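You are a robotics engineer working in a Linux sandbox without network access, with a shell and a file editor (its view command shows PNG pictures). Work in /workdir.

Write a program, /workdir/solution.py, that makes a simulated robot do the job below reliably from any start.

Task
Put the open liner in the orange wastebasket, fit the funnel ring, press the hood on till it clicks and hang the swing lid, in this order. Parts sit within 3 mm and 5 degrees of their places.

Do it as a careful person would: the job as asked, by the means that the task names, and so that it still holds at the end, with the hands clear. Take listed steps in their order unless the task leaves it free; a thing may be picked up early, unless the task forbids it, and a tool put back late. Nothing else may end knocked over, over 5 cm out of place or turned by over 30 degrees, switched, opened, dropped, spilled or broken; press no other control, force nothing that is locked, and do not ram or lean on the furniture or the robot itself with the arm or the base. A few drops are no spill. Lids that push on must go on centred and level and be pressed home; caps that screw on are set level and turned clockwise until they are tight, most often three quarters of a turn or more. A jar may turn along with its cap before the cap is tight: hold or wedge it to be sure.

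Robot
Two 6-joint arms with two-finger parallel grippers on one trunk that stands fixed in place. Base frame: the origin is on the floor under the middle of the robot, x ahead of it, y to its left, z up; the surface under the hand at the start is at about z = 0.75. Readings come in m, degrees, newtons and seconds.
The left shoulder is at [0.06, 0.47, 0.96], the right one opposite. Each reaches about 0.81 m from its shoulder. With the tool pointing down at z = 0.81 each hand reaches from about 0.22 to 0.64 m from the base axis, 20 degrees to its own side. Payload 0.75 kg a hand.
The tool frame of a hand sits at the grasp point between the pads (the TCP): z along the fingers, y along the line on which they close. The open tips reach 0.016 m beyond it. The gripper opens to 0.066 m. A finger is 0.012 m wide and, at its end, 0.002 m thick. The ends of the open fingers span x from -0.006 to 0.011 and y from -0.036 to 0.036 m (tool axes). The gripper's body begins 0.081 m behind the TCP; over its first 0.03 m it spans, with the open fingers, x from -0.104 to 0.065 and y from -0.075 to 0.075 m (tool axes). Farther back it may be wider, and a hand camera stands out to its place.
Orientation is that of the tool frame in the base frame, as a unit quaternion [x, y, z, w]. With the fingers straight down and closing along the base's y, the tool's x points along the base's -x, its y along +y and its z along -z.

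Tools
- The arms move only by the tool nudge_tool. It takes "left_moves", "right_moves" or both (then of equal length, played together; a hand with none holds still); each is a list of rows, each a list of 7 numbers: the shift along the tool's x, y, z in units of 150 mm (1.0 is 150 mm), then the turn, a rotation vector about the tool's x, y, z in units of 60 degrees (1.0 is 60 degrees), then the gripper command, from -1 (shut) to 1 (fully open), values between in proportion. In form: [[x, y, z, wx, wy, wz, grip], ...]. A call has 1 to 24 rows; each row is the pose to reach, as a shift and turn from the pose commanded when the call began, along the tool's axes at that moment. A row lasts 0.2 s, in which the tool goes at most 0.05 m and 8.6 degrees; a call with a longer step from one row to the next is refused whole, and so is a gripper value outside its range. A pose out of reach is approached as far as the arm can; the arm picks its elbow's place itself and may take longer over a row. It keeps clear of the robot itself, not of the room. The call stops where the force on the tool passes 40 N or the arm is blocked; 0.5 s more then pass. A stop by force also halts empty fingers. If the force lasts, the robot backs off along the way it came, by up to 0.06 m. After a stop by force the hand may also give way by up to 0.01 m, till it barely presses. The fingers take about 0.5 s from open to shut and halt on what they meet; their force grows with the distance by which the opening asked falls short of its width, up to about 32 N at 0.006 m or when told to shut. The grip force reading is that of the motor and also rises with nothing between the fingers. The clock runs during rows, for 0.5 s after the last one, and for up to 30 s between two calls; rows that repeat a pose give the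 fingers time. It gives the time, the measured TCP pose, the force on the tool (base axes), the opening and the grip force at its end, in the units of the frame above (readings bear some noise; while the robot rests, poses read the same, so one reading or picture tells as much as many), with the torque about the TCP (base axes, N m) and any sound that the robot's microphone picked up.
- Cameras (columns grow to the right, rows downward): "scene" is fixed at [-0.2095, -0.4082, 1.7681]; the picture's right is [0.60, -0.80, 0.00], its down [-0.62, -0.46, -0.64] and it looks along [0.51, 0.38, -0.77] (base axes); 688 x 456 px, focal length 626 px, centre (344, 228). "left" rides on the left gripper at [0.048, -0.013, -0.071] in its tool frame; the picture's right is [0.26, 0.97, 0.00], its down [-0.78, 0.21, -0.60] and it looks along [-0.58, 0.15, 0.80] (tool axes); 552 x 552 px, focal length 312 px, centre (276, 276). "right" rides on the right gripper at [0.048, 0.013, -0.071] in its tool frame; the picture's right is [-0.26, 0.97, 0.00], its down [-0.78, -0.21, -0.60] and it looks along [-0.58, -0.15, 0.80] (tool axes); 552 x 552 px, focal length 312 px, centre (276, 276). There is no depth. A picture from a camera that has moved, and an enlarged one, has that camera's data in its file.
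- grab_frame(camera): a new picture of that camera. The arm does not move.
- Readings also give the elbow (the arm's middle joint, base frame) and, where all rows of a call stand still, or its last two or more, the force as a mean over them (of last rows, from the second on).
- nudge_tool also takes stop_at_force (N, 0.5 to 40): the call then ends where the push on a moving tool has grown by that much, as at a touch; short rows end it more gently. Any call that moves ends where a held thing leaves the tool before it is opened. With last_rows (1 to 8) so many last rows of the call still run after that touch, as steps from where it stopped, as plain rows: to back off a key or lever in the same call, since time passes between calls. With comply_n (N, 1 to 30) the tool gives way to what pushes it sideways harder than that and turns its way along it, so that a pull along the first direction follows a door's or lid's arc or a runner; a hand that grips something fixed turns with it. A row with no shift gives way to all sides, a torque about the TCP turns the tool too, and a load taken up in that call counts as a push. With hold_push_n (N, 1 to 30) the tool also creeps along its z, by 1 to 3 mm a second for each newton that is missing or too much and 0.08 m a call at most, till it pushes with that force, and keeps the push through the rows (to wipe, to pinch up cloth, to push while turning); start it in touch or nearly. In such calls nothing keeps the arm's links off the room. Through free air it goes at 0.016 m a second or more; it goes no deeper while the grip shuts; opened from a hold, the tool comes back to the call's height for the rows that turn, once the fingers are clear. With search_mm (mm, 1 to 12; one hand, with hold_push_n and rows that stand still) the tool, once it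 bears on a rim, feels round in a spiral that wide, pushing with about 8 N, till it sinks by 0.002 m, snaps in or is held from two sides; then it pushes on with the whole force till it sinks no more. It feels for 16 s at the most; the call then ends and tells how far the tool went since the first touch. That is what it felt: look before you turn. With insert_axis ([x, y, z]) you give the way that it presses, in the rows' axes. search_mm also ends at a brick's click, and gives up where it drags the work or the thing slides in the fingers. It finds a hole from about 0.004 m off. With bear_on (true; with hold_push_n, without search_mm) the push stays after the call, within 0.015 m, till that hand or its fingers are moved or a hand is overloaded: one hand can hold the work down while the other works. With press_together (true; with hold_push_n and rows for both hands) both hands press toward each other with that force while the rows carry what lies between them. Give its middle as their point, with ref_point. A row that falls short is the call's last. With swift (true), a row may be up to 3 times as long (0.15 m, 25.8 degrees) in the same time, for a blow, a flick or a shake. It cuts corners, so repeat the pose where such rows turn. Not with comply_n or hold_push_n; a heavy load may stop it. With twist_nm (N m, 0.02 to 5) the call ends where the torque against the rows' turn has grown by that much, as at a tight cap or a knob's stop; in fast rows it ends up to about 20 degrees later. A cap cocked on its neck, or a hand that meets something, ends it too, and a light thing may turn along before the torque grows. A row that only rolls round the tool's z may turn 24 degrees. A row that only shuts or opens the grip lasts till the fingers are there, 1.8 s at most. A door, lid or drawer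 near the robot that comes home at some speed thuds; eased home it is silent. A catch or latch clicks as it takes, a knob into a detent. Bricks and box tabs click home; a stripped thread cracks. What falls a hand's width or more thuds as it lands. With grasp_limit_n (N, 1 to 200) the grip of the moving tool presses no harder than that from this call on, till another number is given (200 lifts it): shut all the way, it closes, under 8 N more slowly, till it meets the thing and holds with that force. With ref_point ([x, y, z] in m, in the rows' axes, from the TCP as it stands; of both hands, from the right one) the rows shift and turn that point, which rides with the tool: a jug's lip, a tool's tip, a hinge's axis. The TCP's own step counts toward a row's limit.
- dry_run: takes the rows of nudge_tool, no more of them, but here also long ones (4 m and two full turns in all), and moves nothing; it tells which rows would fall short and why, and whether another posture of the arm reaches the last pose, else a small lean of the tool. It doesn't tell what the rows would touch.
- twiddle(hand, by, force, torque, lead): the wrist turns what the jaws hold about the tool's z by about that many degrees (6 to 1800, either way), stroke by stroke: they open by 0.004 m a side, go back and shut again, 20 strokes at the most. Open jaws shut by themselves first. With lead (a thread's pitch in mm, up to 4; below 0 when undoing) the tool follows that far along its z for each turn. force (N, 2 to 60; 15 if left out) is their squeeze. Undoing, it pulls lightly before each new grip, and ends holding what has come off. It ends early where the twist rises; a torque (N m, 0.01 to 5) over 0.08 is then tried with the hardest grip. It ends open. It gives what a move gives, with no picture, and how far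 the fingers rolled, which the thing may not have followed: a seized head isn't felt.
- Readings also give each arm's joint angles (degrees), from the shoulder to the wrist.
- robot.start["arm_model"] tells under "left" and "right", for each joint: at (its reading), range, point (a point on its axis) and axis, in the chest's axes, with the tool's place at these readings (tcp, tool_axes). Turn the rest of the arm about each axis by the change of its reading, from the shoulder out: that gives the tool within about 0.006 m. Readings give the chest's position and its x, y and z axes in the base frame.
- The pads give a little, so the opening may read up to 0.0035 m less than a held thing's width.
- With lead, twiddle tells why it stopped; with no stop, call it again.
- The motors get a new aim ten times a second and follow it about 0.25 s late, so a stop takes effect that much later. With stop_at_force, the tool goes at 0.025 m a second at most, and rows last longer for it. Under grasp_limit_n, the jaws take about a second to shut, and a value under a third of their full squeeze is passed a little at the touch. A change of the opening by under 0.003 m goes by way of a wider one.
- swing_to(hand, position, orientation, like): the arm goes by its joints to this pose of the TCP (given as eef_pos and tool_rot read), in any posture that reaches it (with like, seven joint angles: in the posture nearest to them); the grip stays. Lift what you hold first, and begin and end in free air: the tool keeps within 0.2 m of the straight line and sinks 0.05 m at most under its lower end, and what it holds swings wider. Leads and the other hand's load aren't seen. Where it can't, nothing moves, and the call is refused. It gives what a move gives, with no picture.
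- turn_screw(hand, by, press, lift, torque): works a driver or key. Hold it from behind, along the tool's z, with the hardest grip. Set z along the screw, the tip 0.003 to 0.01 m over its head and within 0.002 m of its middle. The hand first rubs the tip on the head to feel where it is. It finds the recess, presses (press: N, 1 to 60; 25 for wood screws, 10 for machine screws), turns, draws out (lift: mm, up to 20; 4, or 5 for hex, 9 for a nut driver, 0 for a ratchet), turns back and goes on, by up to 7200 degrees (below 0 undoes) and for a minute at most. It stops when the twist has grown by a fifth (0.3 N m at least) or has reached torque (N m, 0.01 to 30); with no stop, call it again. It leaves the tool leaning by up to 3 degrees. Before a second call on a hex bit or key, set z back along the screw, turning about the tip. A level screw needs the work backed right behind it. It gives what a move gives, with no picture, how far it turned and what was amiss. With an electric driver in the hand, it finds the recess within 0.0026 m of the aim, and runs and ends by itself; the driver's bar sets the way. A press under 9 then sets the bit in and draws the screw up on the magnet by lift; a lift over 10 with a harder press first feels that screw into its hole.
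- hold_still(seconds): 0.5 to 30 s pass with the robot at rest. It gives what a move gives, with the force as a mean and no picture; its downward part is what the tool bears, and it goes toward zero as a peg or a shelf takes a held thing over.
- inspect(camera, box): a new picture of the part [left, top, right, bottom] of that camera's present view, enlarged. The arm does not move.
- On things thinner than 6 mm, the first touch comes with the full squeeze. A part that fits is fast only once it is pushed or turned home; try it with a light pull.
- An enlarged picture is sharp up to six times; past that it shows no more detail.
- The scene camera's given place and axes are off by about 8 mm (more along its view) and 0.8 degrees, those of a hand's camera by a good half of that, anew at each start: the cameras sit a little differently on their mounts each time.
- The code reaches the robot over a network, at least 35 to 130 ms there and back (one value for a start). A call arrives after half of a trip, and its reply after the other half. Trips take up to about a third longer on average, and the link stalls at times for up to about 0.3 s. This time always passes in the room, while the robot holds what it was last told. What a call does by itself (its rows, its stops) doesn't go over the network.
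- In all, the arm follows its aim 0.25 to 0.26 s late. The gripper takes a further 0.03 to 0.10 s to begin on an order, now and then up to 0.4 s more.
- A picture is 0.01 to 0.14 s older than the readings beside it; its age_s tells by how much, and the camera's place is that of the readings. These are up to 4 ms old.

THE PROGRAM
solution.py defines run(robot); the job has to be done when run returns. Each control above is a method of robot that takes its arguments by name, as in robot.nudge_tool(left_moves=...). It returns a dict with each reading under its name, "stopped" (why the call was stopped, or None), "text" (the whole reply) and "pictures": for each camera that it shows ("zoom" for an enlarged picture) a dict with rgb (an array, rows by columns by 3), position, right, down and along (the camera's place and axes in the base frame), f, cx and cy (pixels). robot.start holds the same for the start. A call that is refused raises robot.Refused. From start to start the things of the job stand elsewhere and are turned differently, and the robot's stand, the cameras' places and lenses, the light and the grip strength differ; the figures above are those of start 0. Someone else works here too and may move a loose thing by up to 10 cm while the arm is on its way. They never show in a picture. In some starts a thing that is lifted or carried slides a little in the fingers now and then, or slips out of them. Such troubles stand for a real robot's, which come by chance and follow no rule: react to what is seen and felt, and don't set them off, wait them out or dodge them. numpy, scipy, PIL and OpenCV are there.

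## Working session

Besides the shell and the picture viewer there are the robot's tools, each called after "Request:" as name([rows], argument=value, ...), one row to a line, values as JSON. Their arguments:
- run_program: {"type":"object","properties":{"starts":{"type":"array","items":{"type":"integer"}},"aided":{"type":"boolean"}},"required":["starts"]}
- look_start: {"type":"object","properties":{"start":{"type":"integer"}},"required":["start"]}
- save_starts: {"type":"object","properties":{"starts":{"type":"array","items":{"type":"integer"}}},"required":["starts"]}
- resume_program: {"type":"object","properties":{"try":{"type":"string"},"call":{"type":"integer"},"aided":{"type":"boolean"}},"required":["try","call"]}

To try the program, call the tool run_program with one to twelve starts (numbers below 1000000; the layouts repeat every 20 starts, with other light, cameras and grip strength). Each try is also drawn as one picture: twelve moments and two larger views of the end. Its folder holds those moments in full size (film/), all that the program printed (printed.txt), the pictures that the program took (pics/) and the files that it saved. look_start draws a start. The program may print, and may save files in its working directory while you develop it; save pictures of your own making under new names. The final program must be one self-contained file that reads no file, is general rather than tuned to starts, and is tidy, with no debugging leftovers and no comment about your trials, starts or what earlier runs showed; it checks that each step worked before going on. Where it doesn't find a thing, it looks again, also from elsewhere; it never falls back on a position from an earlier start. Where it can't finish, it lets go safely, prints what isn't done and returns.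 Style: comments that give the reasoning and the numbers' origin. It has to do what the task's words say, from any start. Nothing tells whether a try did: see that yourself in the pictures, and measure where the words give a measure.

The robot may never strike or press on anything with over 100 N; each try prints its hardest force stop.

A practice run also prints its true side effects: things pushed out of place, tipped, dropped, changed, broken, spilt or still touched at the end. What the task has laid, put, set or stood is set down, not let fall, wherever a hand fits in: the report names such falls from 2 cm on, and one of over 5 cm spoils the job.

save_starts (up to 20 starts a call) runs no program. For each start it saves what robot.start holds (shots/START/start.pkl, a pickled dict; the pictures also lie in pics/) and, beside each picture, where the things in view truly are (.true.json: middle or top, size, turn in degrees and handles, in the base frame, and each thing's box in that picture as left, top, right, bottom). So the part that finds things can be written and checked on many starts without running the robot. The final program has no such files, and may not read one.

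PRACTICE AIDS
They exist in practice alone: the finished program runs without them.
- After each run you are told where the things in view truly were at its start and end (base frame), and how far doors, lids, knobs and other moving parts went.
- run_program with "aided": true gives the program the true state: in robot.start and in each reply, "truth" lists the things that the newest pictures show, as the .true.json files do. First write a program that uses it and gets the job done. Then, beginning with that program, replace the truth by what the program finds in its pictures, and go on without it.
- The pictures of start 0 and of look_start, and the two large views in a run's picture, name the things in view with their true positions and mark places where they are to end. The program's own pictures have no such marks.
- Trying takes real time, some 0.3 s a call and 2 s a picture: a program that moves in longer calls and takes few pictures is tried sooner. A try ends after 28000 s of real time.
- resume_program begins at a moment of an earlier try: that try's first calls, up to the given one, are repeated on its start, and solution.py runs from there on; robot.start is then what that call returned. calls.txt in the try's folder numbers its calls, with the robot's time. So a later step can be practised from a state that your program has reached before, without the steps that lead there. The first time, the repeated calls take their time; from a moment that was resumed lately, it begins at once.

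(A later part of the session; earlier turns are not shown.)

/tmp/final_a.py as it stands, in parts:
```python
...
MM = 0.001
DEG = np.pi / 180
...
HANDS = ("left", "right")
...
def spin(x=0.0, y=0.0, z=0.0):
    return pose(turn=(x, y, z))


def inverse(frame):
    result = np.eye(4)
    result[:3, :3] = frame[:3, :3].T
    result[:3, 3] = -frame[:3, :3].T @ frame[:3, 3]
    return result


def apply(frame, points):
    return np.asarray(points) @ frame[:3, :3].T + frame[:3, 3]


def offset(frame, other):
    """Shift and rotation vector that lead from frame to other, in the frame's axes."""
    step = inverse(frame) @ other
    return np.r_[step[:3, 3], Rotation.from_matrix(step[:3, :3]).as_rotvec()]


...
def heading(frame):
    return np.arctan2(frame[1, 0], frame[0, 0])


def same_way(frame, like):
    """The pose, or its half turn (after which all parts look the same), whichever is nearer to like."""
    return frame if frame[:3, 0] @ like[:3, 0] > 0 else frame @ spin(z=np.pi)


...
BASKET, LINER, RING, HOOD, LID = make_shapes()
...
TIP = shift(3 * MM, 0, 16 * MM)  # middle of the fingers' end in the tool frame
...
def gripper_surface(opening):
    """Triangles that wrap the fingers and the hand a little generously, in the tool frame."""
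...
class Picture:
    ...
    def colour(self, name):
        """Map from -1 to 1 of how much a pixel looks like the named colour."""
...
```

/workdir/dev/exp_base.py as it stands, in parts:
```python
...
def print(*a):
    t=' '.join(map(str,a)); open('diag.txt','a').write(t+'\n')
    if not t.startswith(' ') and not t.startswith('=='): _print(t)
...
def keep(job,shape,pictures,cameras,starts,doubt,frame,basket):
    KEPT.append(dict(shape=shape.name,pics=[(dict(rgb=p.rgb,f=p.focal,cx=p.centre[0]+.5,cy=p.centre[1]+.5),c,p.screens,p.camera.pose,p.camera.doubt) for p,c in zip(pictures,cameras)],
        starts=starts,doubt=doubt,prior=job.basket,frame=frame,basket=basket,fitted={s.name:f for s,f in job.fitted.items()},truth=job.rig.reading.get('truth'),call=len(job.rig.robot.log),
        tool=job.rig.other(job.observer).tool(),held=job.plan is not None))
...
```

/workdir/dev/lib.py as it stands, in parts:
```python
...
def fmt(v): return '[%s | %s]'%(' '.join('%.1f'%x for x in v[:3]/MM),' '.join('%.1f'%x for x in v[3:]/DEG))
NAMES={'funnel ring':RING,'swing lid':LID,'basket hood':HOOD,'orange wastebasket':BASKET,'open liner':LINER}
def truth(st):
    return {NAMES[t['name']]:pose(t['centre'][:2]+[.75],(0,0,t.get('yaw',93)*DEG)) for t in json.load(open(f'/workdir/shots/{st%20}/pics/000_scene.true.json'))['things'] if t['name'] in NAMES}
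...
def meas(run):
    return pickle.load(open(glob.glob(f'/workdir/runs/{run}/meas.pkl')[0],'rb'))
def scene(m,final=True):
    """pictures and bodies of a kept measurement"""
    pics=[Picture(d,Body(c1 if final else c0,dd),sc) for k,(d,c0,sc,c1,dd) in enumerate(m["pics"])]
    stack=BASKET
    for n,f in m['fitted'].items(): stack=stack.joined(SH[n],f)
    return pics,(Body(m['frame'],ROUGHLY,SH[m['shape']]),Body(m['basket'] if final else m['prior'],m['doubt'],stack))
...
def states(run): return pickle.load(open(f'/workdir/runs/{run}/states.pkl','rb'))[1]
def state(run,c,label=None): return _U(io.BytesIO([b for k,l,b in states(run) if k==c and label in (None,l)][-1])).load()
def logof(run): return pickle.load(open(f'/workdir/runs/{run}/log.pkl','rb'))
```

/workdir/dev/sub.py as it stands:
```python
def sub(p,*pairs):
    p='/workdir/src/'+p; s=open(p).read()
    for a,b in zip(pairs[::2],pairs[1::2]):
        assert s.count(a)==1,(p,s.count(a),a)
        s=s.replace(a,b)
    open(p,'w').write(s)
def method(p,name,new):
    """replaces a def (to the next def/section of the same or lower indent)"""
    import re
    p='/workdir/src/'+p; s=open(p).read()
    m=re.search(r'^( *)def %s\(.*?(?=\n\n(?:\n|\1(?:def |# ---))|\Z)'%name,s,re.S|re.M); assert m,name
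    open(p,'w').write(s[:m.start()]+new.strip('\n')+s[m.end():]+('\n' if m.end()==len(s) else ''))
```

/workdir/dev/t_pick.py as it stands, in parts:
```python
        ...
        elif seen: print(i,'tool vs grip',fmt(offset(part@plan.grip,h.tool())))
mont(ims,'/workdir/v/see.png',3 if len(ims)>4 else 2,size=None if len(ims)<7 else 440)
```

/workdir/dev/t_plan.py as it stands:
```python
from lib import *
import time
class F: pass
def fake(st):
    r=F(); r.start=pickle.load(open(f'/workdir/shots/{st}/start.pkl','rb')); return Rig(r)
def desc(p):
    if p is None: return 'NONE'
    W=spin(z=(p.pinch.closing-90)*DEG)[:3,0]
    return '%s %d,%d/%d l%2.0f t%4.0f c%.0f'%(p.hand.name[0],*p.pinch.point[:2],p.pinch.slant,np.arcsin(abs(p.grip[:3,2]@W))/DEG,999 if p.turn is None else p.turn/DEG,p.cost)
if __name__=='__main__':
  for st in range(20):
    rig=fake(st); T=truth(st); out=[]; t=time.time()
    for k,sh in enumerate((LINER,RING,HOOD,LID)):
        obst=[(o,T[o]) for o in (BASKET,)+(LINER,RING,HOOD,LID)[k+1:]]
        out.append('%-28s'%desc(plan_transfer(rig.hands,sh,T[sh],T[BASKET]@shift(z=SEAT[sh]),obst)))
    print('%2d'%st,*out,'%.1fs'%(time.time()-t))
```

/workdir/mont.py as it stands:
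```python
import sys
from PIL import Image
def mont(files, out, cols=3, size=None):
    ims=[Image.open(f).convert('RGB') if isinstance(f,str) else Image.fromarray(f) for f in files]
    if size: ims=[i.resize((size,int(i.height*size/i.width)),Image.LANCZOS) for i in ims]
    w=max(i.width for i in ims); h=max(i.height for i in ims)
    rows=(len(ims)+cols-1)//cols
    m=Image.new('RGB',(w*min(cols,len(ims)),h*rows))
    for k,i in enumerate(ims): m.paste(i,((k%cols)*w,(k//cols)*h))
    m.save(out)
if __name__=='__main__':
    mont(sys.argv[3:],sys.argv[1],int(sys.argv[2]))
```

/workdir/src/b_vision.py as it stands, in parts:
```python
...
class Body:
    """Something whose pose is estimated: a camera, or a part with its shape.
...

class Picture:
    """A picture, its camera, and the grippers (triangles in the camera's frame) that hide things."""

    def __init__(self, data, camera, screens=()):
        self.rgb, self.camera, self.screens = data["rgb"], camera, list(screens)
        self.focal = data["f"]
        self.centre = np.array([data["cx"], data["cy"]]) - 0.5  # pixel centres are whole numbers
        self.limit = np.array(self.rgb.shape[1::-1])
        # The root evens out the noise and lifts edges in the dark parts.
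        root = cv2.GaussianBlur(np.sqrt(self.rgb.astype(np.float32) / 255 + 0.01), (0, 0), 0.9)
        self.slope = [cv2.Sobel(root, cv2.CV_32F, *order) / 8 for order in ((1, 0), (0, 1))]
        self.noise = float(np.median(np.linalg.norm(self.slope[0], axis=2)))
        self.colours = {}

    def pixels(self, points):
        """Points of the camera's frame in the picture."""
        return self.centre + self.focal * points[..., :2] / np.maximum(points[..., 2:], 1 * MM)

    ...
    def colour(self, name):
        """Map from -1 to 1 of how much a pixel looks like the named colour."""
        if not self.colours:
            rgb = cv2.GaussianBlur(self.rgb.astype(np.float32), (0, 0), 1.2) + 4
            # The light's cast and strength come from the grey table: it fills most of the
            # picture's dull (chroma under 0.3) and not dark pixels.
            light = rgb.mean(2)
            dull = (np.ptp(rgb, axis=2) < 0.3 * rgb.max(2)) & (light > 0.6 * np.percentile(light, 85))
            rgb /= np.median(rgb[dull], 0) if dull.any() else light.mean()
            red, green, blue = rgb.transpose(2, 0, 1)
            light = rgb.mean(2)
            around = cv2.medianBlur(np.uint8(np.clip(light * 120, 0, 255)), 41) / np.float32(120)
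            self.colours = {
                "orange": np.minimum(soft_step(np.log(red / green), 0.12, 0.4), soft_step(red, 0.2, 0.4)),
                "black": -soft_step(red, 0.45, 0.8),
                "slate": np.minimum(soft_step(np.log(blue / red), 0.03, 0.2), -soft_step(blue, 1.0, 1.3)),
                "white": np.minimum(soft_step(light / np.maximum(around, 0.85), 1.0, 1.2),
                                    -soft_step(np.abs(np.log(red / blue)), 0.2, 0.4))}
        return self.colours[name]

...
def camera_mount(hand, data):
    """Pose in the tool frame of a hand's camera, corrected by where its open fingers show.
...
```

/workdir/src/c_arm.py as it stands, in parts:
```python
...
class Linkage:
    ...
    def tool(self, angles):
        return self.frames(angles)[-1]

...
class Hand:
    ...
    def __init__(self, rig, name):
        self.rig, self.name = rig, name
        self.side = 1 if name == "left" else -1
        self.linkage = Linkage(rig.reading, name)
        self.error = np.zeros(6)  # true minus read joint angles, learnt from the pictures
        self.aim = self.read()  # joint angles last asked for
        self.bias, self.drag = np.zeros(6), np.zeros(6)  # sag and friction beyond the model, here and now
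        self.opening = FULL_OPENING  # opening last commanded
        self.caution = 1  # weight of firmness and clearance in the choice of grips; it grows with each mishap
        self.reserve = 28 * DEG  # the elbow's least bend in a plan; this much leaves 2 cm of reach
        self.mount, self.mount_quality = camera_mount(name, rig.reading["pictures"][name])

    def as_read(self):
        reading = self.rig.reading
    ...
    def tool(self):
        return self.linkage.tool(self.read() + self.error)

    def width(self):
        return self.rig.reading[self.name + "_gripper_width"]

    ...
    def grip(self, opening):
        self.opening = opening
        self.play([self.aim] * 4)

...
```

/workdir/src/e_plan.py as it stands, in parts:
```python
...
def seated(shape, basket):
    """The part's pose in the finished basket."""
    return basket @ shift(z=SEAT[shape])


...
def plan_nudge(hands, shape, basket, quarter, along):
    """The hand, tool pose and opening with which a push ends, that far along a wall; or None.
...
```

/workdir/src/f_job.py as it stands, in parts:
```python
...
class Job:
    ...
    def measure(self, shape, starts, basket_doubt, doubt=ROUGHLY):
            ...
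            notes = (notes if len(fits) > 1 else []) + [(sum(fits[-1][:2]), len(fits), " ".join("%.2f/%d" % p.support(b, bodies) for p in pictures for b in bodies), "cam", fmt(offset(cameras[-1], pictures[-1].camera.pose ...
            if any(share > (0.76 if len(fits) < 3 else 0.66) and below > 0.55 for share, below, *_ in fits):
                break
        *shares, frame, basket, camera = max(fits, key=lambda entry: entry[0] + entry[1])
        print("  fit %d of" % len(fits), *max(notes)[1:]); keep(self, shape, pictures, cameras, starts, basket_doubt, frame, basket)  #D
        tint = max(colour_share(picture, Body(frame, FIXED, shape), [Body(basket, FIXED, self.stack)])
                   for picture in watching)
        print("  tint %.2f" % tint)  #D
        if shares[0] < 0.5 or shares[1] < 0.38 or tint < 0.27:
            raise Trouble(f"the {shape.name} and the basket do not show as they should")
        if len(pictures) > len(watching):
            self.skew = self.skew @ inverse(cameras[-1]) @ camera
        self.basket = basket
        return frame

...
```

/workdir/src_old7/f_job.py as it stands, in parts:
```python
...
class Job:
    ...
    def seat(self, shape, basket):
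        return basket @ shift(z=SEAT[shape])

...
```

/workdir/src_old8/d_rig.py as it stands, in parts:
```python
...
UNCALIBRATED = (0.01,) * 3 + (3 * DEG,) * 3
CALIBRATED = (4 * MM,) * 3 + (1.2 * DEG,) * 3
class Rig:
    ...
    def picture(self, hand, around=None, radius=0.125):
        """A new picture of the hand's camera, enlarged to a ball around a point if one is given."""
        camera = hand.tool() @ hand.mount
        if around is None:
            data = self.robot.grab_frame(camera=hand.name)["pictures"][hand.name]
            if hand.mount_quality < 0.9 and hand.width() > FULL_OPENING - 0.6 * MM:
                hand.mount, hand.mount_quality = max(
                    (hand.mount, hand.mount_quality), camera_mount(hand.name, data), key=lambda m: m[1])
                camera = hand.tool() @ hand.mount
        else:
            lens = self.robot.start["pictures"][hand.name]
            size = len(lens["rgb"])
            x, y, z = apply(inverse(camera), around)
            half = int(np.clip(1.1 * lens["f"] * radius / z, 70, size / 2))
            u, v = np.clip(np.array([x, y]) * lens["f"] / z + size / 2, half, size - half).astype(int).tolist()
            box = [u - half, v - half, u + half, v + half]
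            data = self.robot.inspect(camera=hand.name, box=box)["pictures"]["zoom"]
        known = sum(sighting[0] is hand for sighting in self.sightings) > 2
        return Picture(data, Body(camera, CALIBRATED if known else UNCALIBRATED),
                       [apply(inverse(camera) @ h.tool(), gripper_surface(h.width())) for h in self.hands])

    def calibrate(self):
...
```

```bash
cd /workdir/dev; python3 - <<'E'
from lib import *
M=[m for m in meas('043_start333') if m['shape']=='funnel ring']
pics,(part,st)=scene(M[0]); ims=[]
for p in pics: ims.append(p.rgb)
for p in pics: ims.append(np.repeat(np.uint8((p.colour('white')+1)*127)[...,None],3,2))
mont(ims,'/workdir/v/see.png',3)
E
python3 - <<'E'
from t_plan import *
for st in range(20):
    rig=fake(st); T=truth(st); out=[]
    for sh in (LINER,RING):
        for q in range(4):
            out.append(''.join((lambda c:c[0].name[0] if c else '-')(plan_nudge(rig.hands,sh,T[BASKET],q,a)) for a in (-.03,0,.03)))
        out.append('|')
    print(st,T[BASKET][:2,3],round(heading(T[BASKET])/DEG),*out,flush=True)
E
```

```text
0 [0.395 0.02 ] -90 llr lll rll rrr | llr lll rll rrr |
1 [0.398 0.026] 124 rrl rrr lll lll | lll rrr lll lll |
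2 [ 0.445 -0.03 ] -90 rrr lll rrr rrr | lrr lll rrl rrr |
3 [ 0.484 -0.098] 159 rrr rrr rrr rrr | rrr rrr lrr rrr |
4 [ 0.433 -0.065] 178 rrr rrr rrr rrr | rrr rrr rrr rrr |
5 [ 0.463 -0.069] 132 rrr rrr lrr rrr | rrr rrr llr rrr |
6 [0.572 0.012] 111 rll rrr --- lll | lll rrr ll- rll |
7 [ 0.389 -0.097] -88 rrr rrr rrr rrr | rrr rrr rrr rrr |
8 [0.416 0.029] -112 lrr lll rll lll | rrr lll rll lll |
9 [0.419 0.024] -14 lll lrl rrl lrr | lll rll lll rrr |
10 [ 0.377 -0.003] 149 rrl rrr lll lll | rll rrr lll lll |
11 [0.397 0.046] 104 lll rrr lll lll | lll rrr lll lll |
12 [ 0.341 -0.09 ] 11 rrr rrr rrr rrr | rrr rrr rrr rrr |
13 [ 0.404 -0.097] -169 rrr rrr rrr rrr | rrr rrr rrr rrr |
14 [0.451 0.008] 12 lll lll rrr lll | lll lll rrr lll |
15 [ 0.4 -0.1] 166 rrr rrr rrr rrr | rrr rrr rrr rrr |
16 [0.32  0.033] 56 lll lll llr lll | lll lll lrr lll |
17 [0.502 0.048] 20 lll lll -rr lll | lll lll rrr lll |
18 [ 0.494 -0.045] 165 rrr rrr lll rrr | rrr rrr lll rrr |
19 [ 0.344 -0.057] -104 rrr lll rrr rrr | rrr lll rrr rrr |
```

View /workdir/v/see.png

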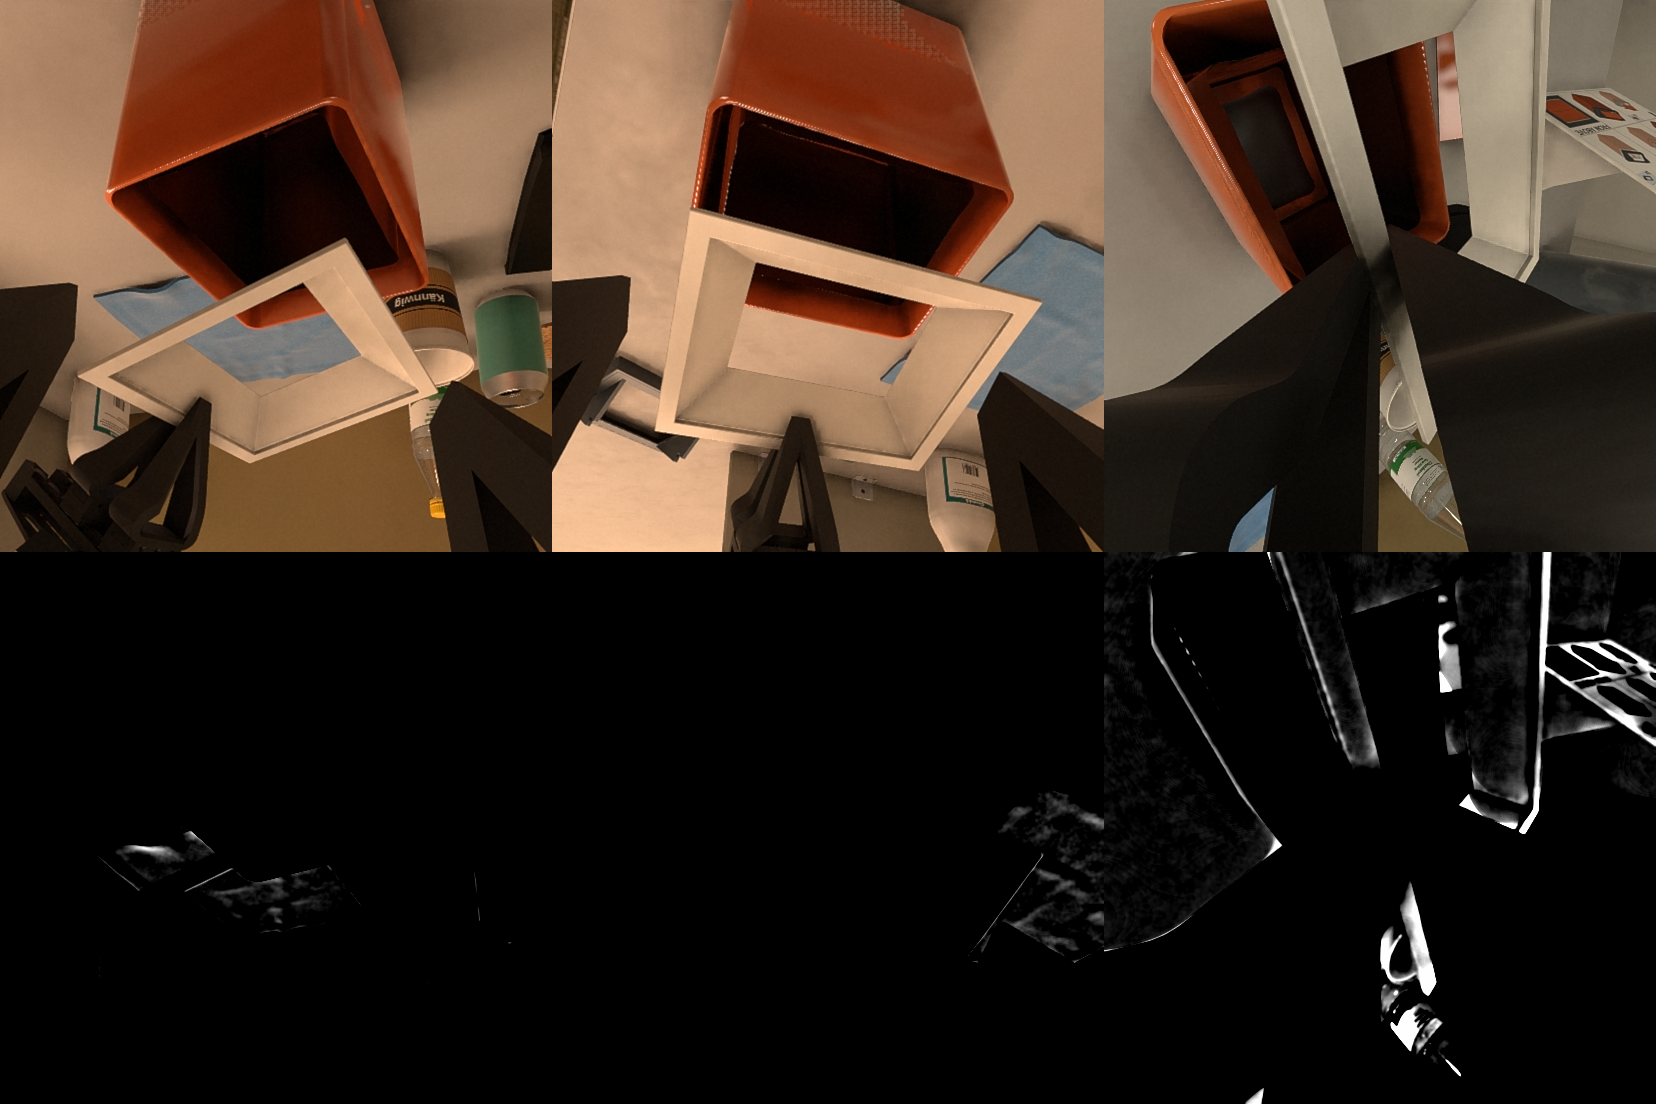

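```bash
cd /workdir/dev; cat > t_cast.py <<'E'
from lib import *
def cast0(rgb):
    rgb=rgb[::3,::3].reshape(-1,3).astype(float)+4; l=rgb.mean(1); b=rgb[l>0.7*np.percentile(l,90)]
    return np.median(b/b.mean(1,keepdims=True),0)
def old(rgb,cast=1,lim=.3):
    rgb=(cv2.GaussianBlur(rgb.astype(np.float32),(0,0),1.2)[::3,::3]+4)/cast; l=rgb.mean(2)
    d=(np.ptp(rgb,axis=2)<lim*rgb.max(2))&(l>.6*np.percentile(l,85)); m=np.median(rgb[d],0)*cast if d.any() else np.ones(3)
    return m/m.mean(),d.mean()
lr=lambda c:np.log(c[[0,2]]/c[1])
seen=set()
for f in sorted(glob.glob('/workdir/runs/0[2-9][0-9]*/log.pkl'))[::-1]:
    run=f.split('/')[3]; n=run.split('start')[1]
    if n in seen: continue
    log=pickle.load(open(f,'rb'))
    if 'arm_model' not in log[0][2] or log[0][2]['time_s']>1: continue
    seen.add(n); s=run
    for h in HANDS:
        c=cast0(log[0][2]['pictures'][h]['rgb'])
        P=[(r['pictures'].get('zoom') or r['pictures'][h])['rgb'] for k,kw,r in log[1:] if kw.get('camera')==h]
        if len(P)<3: continue
        o=np.array([lr(old(p)[0])-lr(c) for p in P[::2]]); R=[old(p,c,.2) for p in P[::2]]; w=np.array([lr(r[0])-lr(c) for r in R])
        s+=' | %s %s survey %s old max %.2f new max %.2f share %.2f'%(h[0],lr(c).round(2),(lr(cast0(P[0]))-lr(c)).round(2),np.abs(o).max(),np.abs(w).max(),min(r[1] for r in R))
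    print(s,flush=True)
E
time python3 t_cast.py
```

```text
043_start333 | l [ 0.24 -0.25] survey [-0.  0.] old max 0.39 new max 0.01 share 0.25 | r [ 0.08 -0.14] survey [-0.  0.] old max 0.04 new max 0.02 share 0.23
043_start323 | l [ 0.08 -0.16] survey [ 0.   -0.01] old max 0.08 new max 0.01 share 0.27 | r [ 0.09 -0.17] survey [-0.  0.] old max 0.02 new max 0.02 share 0.19
043_start314 | l [ 0.1  -0.17] survey [-0.01  0.  ] old max 0.10 new max 0.02 share 0.16 | r [ 0.05 -0.14] survey [-0.  0.] old max 0.03 new max 0.02 share 0.26
043_start306 | l [-0.06 -0.08] survey [-0. -0.] old max 0.07 new max 0.01 share 0.21 | r [ 0.05 -0.14] survey [-0.  0.] old max 0.02 new max 0.03 share 0.23
041_start223 | l [ 0.03 -0.14] survey [-0. -0.] old max 0.05 new max 0.02 share 0.20 | r [ 0.08 -0.19] survey [-0.  0.] old max 0.05 new max 0.03 share 0.22
041_start177 | l [ 0.07 -0.14] survey [-0. -0.] old max 0.07 new max 0.02 share 0.26 | r [ 0.07 -0.14] survey [-0.  0.] old max 0.09 new max 0.03 share 0.24
041_start175 | l [ 0.02 -0.14] survey [-0. -0.] old max 0.01 new max 0.01 share 0.30 | r [ 0.03 -0.14] survey [-0.  0.] old max 0.03 new max 0.03 share 0.20
041_start173 | l [ 0.04 -0.13] survey [-0.01  0.  ] old max 0.05 new max 0.02 share 0.26 | r [ 0.06 -0.13] survey [-0.  0.] old max 0.02 new max 0.02 share 0.24
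041_start172 | l [ 0.09 -0.09] survey [-0. -0.] old max 0.06 new max 0.02 share 0.18 | r [ 0.03 -0.07] survey [-0.  0.] old max 0.03 new max 0.03 share 0.25
041_start171 | l [ 0.   -0.09] survey [-0.    0.01] old max 0.02 new max 0.01 share 0.21 | r [ 0.01 -0.09] survey [-0.  0.] old max 0.03 new max 0.03 share 0.28
041_start170 | l [ 0.09 -0.15] survey [-0.01  0.  ] old max 0.07 new max 0.02 share 0.22 | r [ 0.1  -0.17] survey [-0.01  0.  ] old max 0.08 new max 0.03 share 0.18
041_start169 | l [ 0.02 -0.14] survey [-0. -0.] old max 0.03 new max 0.03 share 0.20 | r [ 0.04 -0.14] survey [-0.  0.] old max 0.03 new max 0.03 share 0.26
041_start168 | l [ 0.05 -0.13] survey [-0. -0.] old max 0.07 new max 0.01 share 0.27 | r [-0.   -0.12] survey [-0.01  0.  ] old max 0.05 new max 0.04 share 0.14
041_start166 | l [ 0.05 -0.17] survey [-0. -0.] old max 0.06 new max 0.02 share 0.22 | r [ 0.04 -0.15] survey [-0.  0.] old max 0.03 new max 0.03 share 0.24
041_start165 | l [ 0.11 -0.15] survey [-0. -0.] old max 0.06 new max 0.01 share 0.17 | r [ 0.05 -0.14] survey [-0.  0.] old max 0.02 new max 0.03 share 0.29
041_start164 | l [ 0.03 -0.13] survey [-0. -0.] old max 0.02 new max 0.02 share 0.11 | r [ 0.05 -0.12] survey [-0.  0.] old max 0.03 new max 0.02 share 0.26
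040_start203 | l [ 0.05 -0.11] survey [ 0. -0.] old max 0.07 new max 0.07 share 0.23 | r [ 0.03 -0.11] survey [-0.  0.] old max 0.02 new max 0.02 share 0.22
040_start183 | l [ 0.01 -0.08] survey [-0. -0.] old max 0.02 new max 0.01 share 0.25 | r [-0.03 -0.06] survey [ 0. -0.] old max 0.15 new max 0.05 share 0.24
040_start162 | l [ 0.06 -0.17] survey [-0. -0.] old max 0.11 new max 0.01 share 0.22 | r [ 0.05 -0.14] survey [-0.01  0.  ] old max 0.01 new max 0.03 share 0.23
040_start161 | l [ 0.05 -0.14] survey [-0.01  0.  ] old max 0.02 new max 0.02 share 0.23 | r [ 0.01 -0.13] survey [-0.01  0.  ] old max 0.02 new max 0.02 share 0.28
040_start160 | l [ 0.07 -0.14] survey [-0.  0.] old max 0.04 new max 0.01 share 0.25 | r [ 0.13 -0.16] survey [-0.01  0.  ] old max 0.06 new max 0.02 share 0.28
040_start159 | l [ 0.1  -0.17] survey [-0.01  0.01] old max 0.07 new max 0.01 share 0.23 | r [ 0.08 -0.15] survey [-0.  0.] old max 0.02 new max 0.02 share 0.29
039_start174 | l [ 0.08 -0.14] survey [-0.  0.] old max 0.05 new max 0.02 share 0.18 | r [ 0.05 -0.13] survey [-0.  0.] old max 0.02 new max 0.02 share 0.20
039_start167 | l [ 0.01 -0.13] survey [-0.  0.] old max 0.02 new max 0.01 share 0.21 | r [ 0.02 -0.13] survey [-0.  0.] old max 0.02 new max 0.02 share 0.26
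039_start163 | l [ 0.05 -0.16] survey [ 0. -0.] old max 0.05 new max 0.03 share 0.20 | r [ 0.05 -0.16] survey [-0.  0.] old max 0.04 new max 0.01 share 0.19
039_start158 | l [ 0.08 -0.13] survey [-0. -0.] old max 0.04 new max 0.01 share 0.27 | r [ 0.07 -0.13] survey [-0.01  0.  ] old max 0.09 new max 0.03 share 0.16
039_start156 | l [ 0.02 -0.16] survey [-0.01  0.  ] old max 0.03 new max 0.03 share 0.18 | r [ 0.05 -0.15] survey [-0.01  0.01] old max 0.06 new max 0.02 share 0.21
039_start155 | l [ 0.02 -0.15] survey [-0.01  0.  ] old max 0.03 new max 0.03 share 0.20 | r [ 0.05 -0.16] survey [-0.  0.] old max 0.03 new max 0.03 share 0.32
038_start154 | l [ 0.09 -0.14] survey [-0. -0.] old max 0.07 new max 0.02 share 0.18 | r [ 0.11 -0.15] survey [-0.01  0.  ] old max 0.04 new max 0.03 share 0.25
038_start152 | l [ 0.06 -0.16] survey [-0. -0.] old max 0.04 new max 0.03 share 0.19 | r [ 0.11 -0.19] survey [-0.  0.] old max 0.02 new max 0.03 share 0.28
038_start149 | l [ 0.01 -0.12] survey [-0.01  0.  ] old max 0.02 new max 0.02 share 0.22 | r [ 0.05 -0.15] survey [-0.  0.] old max 0.02 new max 0.01 share 0.27
038_start147 | l [ 0.04 -0.17] survey [-0.  0.] old max 0.04 new max 0.02 share 0.21 | r [ 0.07 -0.18] survey [-0.  0.] old max 0.05 new max 0.03 share 0.28
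038_start144 | l [ 0.04 -0.1 ] survey [-0.  0.] old max 0.03 new max 0.01 share 0.29 | r [-0.   -0.11] survey [-0.  0.] old max 0.02 new max 0.02 share 0.25
038_start143 | l [ 0.06 -0.18] survey [ 0.   -0.01] old max 0.09 new max 0.02 share 0.27 | r [ 0.04 -0.14] survey [-0.  0.] old max 0.03 new max 0.04 share 0.20
035_start145 | l [ 0.09 -0.13] survey [-0. -0.] old max 0.06 new max 0.02 share 0.18 | r [ 0.06 -0.14] survey [-0.01  0.  ] old max 0.02 new max 0.02 share 0.29
035_start137 | l [ 0.09 -0.14] survey [-0. -0.] old max 0.06 new max 0.02 share 0.28 | r [ 0.09 -0.15] survey [-0.  0.] old max 0.08 new max 0.04 share 0.23
035_start133 | l [ 0.06 -0.11] survey [-0. -0.] old max 0.06 new max 0.01 share 0.31 | r [ 0.02 -0.1 ] survey [0. 0.] old max 0.02 new max 0.02 share 0.24
035_start126 | l [ 0.06 -0.17] survey [-0.  0.] old max 0.05 new max 0.01 share 0.22 | r [ 0.02 -0.14] survey [-0.  0.] old max 0.03 new max 0.02 share 0.21
033_start131 | l [ 0.07 -0.15] survey [-0.  0.] old max 0.04 new max 0.05 share 0.18 | r [ 0.05 -0.16] survey [-0.  0.] old max 0.06 new max 0.03 share 0.30
033_start130 | l [ 0.07 -0.19] survey [-0.  0.] old max 0.07 new max 0.01 share 0.21 | r [ 0.05 -0.17] survey [-0.  0.] old max 0.06 new max 0.03 share 0.23
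033_start128 | l [ 0.06 -0.14] survey [-0.01  0.01] old max 0.07 new max 0.02 share 0.26 | r [ 0.04 -0.12] survey [-0.  0.] old max 0.04 new max 0.04 share 0.15
033_start125 | l [ 0.07 -0.2 ] survey [-0. -0.] old max 0.02 new max 0.01 share 0.18 | r [ 0.05 -0.14] survey [-0.  0.] old max 0.03 new max 0.03 share 0.19
027_start124 | l [ 0.07 -0.18] survey [-0. -0.] old max 0.09 new max 0.02 share 0.23 | r [ 0.02 -0.16] survey [-0.  0.] old max 0.02 new max 0.02 share 0.17
027_start123 | l [ 0.07 -0.19] survey [-0.  0.] old max 0.04 new max 0.03 share 0.26 | r [ 0.09 -0.18] survey [-0.  0.] old max 0.02 new max 0.02 share 0.25
027_start122 | l [ 0.06 -0.14] survey [-0.  0.] old max 0.10 new max 0.01 share 0.18 | r [ 0.07 -0.18] survey [-0.  0.] old max 0.05 new max 0.03 share 0.21
027_start121 | l [ 0.07 -0.15] survey [-0.    0.01] old max 0.04 new max 0.02 share 0.20 | r [ 0.05 -0.14] survey [-0.01  0.  ] old max 0.04 new max 0.02 share 0.29
027_start120 | l [ 0.07 -0.14] survey [-0.    0.01] old max 0.06 new max 0.01 share 0.23 | r [ 0.07 -0.13] survey [-0.  0.] old max 0.04 new max 0.02 share 0.22
027_start113 | l [ 0.06 -0.14] survey [-0. -0.] old max 0.05 new max 0.03 share 0.26 | r [ 0.06 -0.14] survey [-0.  0.] old max 0.01 new max 0.02 share 0.17
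026_start119 | l [ 0.05 -0.17] survey [-0.01  0.01] old max 0.08 new max 0.08 share 0.19 | r [ 0.08 -0.17] survey [-0.  0.] old max 0.05 new max 0.01 share 0.18
026_start118 | l [ 0.02 -0.09] survey [-0. -0.] old max 0.03 new max 0.01 share 0.24 | r [ 0.05 -0.14] survey [-0.  0.] old max 0.05 new max 0.02 share 0.21
026_start115 | l [ 0.06 -0.14] survey [-0.01  0.  ] old max 0.05 new max 0.04 share 0.21 | r [-0.   -0.11] survey [-0.  0.] old max 0.03 new max 0.03 share 0.30
024_start112 | l [ 0.08 -0.16] survey [-0.01  0.01] old max 0.03 new max 0.01 share 0.22 | r [ 0.08 -0.15] survey [-0.  0.] old max 0.02 new max 0.02 share 0.21
024_start107 | l [ 0.06 -0.16] survey [-0.  0.] old max 0.07 new max 0.02 share 0.18 | r [ 0.   -0.15] survey [-0.  0.] old max 0.03 new max 0.03 share 0.15
024_start100 | l [ 0.1  -0.18] survey [-0.01  0.  ] old max 0.03 new max 0.03 share 0.21 | r [ 0.06 -0.11] survey [-0.01  0.  ] old max 0.05 new max 0.02 share 0.16
021_start9 | l [ 0.06 -0.13] survey [-0.01  0.  ] old max 0.14 new max 0.01 share 0.22 | r [ 0.02 -0.12] survey [-0.01  0.  ] old max 0.06 new max 0.02 share 0.26
021_start7 | l [ 0.08 -0.15] survey [ 0. -0.] old max 0.06 new max 0.02 share 0.21 | r [ 0.06 -0.14] survey [-0.  0.] old max 0.02 new max 0.03 share 0.18
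021_start12 | l [ 0.08 -0.16] survey [-0. -0.] old max 0.04 new max 0.01 share 0.22 | r [ 0.04 -0.14] survey [-0.  0.] old max 0.02 new max 0.02 share 0.16
021_start0 | l [ 0.06 -0.15] survey [-0.  0.] old max 0.06 new max 0.02 share 0.27 | r [ 0.06 -0.19] survey [-0.  0.] old max 0.03 new max 0.03 share 0.21
020_start6
020_start3
real	0m57.300s
user	0m52.734s
sys	0m3.509s
```

```bash
cd /workdir/dev; cat > ed.py <<'E'
from sub import *
sub('b_vision.py',
'''class Picture:
''','''def colour_cast(data):
    """A camera's rendering of grey: in a wide view, most of the bright pixels are the grey table's."""
    rgb = data["rgb"].reshape(-1, 3) + 4.0
    bright = rgb[rgb.mean(1) > 0.7 * np.percentile(rgb.mean(1), 90)]
    return np.median(bright / bright.mean(1, keepdims=True), 0)


class Picture:
''',
'''screens=()):
        self.rgb, self.camera, self.screens = data["rgb"], camera, list(screens)
''','''screens=(), cast=1):
        self.rgb, self.camera, self.screens, self.cast = data["rgb"], camera, list(screens), cast
''',
'''            rgb = cv2.GaussianBlur(self.rgb.astype(np.float32), (0, 0), 1.2) + 4
            # The light's cast and strength come from the grey table: it fills most of the
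            # picture's dull (chroma under 0.3) and not dark pixels.
''','''            rgb = (cv2.GaussianBlur(self.rgb.astype(np.float32), (0, 0), 1.2) + 4) / np.float32(self.cast)
            # The light's strength comes from the grey table: it fills most of the picture's
            # dull (chroma under 0.2) and not dark pixels.
''',
'< 0.3 * rgb.max(2))','< 0.2 * rgb.max(2))')
sub('c_arm.py','''camera_mount(name, rig.reading["pictures"][name])
''','''camera_mount(name, rig.reading["pictures"][name])
        self.cast = colour_cast(rig.reading["pictures"][name])
''')
sub('d_rig.py','''        return Picture(data, Body(camera, CALIBRATED if known else UNCALIBRATED),
                       [apply(inverse(camera) @ h.tool(), gripper_surface(h.width())) for h in self.hands])
''','''        grippers = [apply(inverse(camera) @ h.tool(), gripper_surface(h.width())) for h in self.hands]
        return Picture(data, Body(camera, CALIBRATED if known else UNCALIBRATED), grippers, hand.cast)
''')
sub('f_job.py','''        if shares[0] < 0.5 or shares[1] < 0.38 or tint < 0.27:
''','''        # The basket's own rim can pass for a part that is not there, so colour or grip must bear it out.
        present = tint > 0.27 or (self.plan and shares[0] > 0.7)
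        if shares[0] < 0.5 or shares[1] < 0.38 or not present:
''')
E
python3 ed.py
sed -i 's/cy=p.centre\[1\]+.5),c,p.screens/cy=p.centre[1]+.5,cast=p.cast),c,p.screens/' exp_base.py
sed -i 's/pics=\[Picture(d,Body(c1 if final else c0,dd),sc) for/pics=[Picture(d,Body(c1 if final else c0,dd),sc,d.get("cast",colour_cast(d))) for/' lib.py
cat > t_place.py <<'E'
from lib import *
import re
for f in sorted(glob.glob('/workdir/runs/0[3-9][0-9]*/states.pkl')):
    run=f.split('/')[3]
    if run<sys.argv[1]: continue
    S=[(k,l) for k,l,b in states(run) if l=='release']; log=logof(run)
    for k,l in S:
        try: job,_=state(run,k,l)
        except Exception as e: print(run,'x',e); break
        p=job.plan
        if p.shape is not LINER: break
        if job.loose is None: continue
        across=np.array([p.pinch.closing==0,p.pinch.closing==90]); side=np.where((p.grip@TIP)[:2,3]>0,1,-1)
        held=p.hand.tool()@job.in_hand; seat=same_way(seated(LINER,job.basket),held)
        def rel(i):
            T={t['name']:t for t in log[i][2]['truth']}; d=seat[:3,:3].T@(np.array(T['open liner']['centre'])-T['orange wastebasket']['centre'])/MM
            return np.array([d[:2]@(side*across),d[:2]@(side*~across),d[2]+13])
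        k2=[c for c,l,b in states(run) if l=='inspect' and c>k][0]
        for j in range(k2+1,k2+12):
            try: r=rel(j); break
            except KeyError: pass
        m=offset(seat,held); W=spin(z=(p.pinch.closing-90)*DEG)[:3,0]; lean=np.arcsin(p.grip[:3,2]@np.r_[side*~across,0])/DEG
        ih=offset(inverse(p.grip),job.in_hand)
        print(run,p.hand.name[0],'closing',p.pinch.closing,'gap %.0f'%((LINER.size[:2]-np.abs((p.grip@TIP)[:2,3]))@~across/MM),'lean %.0f'%lean,'droop %.0f'%(np.linalg.norm(ih[3:5])/DEG),'held',rel(k).round(1),'after',r.round(1))
        break
E
python3 t_place.py 033
```

```text
033_start125 l closing 90 gap 30 lean -40 droop 16 held [-8.4  1.9 10. ] after [-6.1  3.9 -0. ]
033_start128 l closing 90 gap 15 lean -8 droop 8 held [0. 0. 6.] after [-1.3 -0.5 -0. ]
033_start130 l closing 90 gap 15 lean -8 droop 4 held [-3.6  0.3  8. ] after [-0.5  0.9  0. ]
033_start131 l closing 90 gap 12 lean 0 droop 1 held [-1.7  2.7  8. ] after [1.  4.4 0. ]
035_start126 l closing 90 gap 30 lean -40 droop 13 held [-2.6  1.2 17. ] after [3.3 5.5 0. ]
035_start133 r closing 90 gap 18 lean -16 droop 9 held [-6.1  0.2  5. ] after [-3.1 -0.3  0. ]
035_start137 l closing 0 gap 18 lean -16 droop 7 held [-5.  -0.8  9. ] after [-1.6  1.5 -0. ]
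035_start145 l closing 90 gap 30 lean -40 droop 11 held [-3.4  2.3  9. ] after [ 3.7  3.3 -0. ]
038_start143 r closing 90 gap 18 lean -16 droop 6 held [-3.  -2.1 12. ] after [ 6.5  2.8 -0. ]
038_start144 r closing 90 gap 26 lean -32 droop 18 held [-3.  -2.1  9. ] after [-2. -1.  0.]
038_start147 l closing 90 gap 26 lean -32 droop 11 held [-0.  1. 12.] after [5.9 3.2 0. ]
038_start149 l closing 90 gap 12 lean 0 droop 6 held [-1.2  0.7  6. ] after [ 3.1 -0.3 -0. ]
038_start152 l closing 0 gap 22 lean -24 droop 14 held [-0.8 -1.2  9. ] after [1.8 1.4 0. ]
038_start154 l closing 0 gap 22 lean -24 droop 11 held [-3.8 -1.7 17. ] after [1.  0.2 0. ]
039_start155 r closing 0 gap 20 lean -16 droop 26 held [-0.3 -7.3 13. ] after [ 6.3 -4.6 -0. ]
039_start156 l closing 90 gap 14 lean 0 droop 6 held [-2.5 -1.9  7. ] after [ 0.5 -2.8 -0. ]
039_start158 l closing 90 gap 32 lean -40 droop 15 held [-2.9 -0.8 13. ] after [ 1.2 -0.7  0. ]
039_start167 l closing 90 gap 28 lean -32 droop 11 held [-1. -1. 11.] after [1.9 2.1 0. ]
039_start174 l closing 0 gap 24 lean -24 droop 12 held [-2.2  0.6 16. ] after [ 2.7  1.6 -0. ]
040_start159 l closing 90 gap 20 lean -16 droop 11 held [-1.2 -0.7  7. ] after [1.5 1.7 0. ]
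040_start160 l closing 90 gap 14 lean 0 droop 6 held [-2.  1.  5.] after [1. 2. 0.]
040_start161 l closing 0 gap 14 lean -0 droop 3 held [ 1.4 -3.3  7. ] after [ 3.3 -2.3  0. ]
040_start162 l closing 90 gap 24 lean -24 droop 10 held [-2.  1.  8.] after [2. 3. 0.]
040_start183 l closing 90 gap 38 lean -48 droop 20 held [-4.5  0.4 17. ] after [3.4 2.4 0. ]
040_start203 l closing 90 gap 38 lean -48 droop 19 held [-3.7 -1.5 18. ] after [ 5.8 -1.   0. ]
041_start164 l closing 0 gap 28 lean -32 droop 13 held [-2.   1.1 17. ] after [ 1.1  2.  -0. ]
041_start165 l closing 90 gap 32 lean -40 droop 17 held [-2.1  0.8 11. ] after [ 3.   4.1 -0. ]
041_start166 l closing 90 gap 32 lean -40 droop 19 held [-2.5 -2.  17. ] after [ 2.8  1.  -0. ]
041_start168 l closing 90 gap 17 lean -8 droop 9 held [-0.9  0.4  8. ] after [ 3.2 -0.2 -0. ]
041_start169 l closing 90 gap 14 lean 0 droop 6 held [ 0. -0.  7.] after [3.9 0.9 0. ]
041_start170 l closing 0 gap 14 lean 0 droop 7 held [-1.9 -1.2 11. ] after [ 0.8 -0.5 -0. ]
041_start171 l closing 90 gap 14 lean 0 droop 6 held [-1.7 -1.4  8. ] after [ 1.2 -0.7 -0. ]
041_start172 l closing 0 gap 24 lean -24 droop 12 held [-2.2  0.6  9. ] after [-2.8  3.5  0. ]
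041_start173 r closing 90 gap 20 lean -16 droop 12 held [-3.7 -3.3  6. ] after [-2.6 -2.5 -0. ]
041_start175 r closing 0 gap 20 lean -16 droop 26 held [-2.2 -3.6 12. ] after [ 7.3  8.  -0. ]
041_start177 l closing 0 gap 20 lean -16 droop 7 held [-2.6  1.2 10. ] after [-2.5 -1.9 -0. ]
041_start223 l closing 90 gap 38 lean -48 droop 21 held [-4.1 -0.5 20. ] after [3.7 1.5 0. ]
043_start306 l closing 90 gap 32 lean -40 droop 15 held [-0.9 -0.3 14. ] after [ 6.2  3.4 -0. ]
043_start314 l closing 0 gap 24 lean -24 droop 14 held [-2.5  2.6 14. ] after [-1.7  3.7 -0. ]
043_start323 r closing 0 gap 38 lean -48 droop 29 held [-4.5 -5.  18. ] after [-0.2 -2.2  0. ]
043_start333 r closing 90 gap 20 lean -16 droop 8 held [-4.9 -4.1  6. ] after [-2.4 -1.5 -0. ]
```

```bash
cd /workdir && ls && wc -l src/*.py && cat mk.sh
```

```text
__pycache__
dev
good_042.py
mk.sh
mont.py
pics
runs
shots
solution.py
src
src_old2
src_old3
src_old4
src_old5
src_old6
src_old7
src_old8
start0
v
   270 src/a_geometry.py
   342 src/b_vision.py
   232 src/c_arm.py
   159 src/d_rig.py
   365 src/e_plan.py
   623 src/f_job.py
  1991 total
#!/bin/bash
# no argument: final file; "dev": with diagnostics; other: experiment
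cd /workdir
if [ -z "$1" ]; then cat src/[a-z]_*.py | grep -v '#D$' > solution.py
else cat src/[a-z]_*.py dev/exp_base.py dev/$1.py > solution.py; fi
python3 -m py_compile solution.py
```

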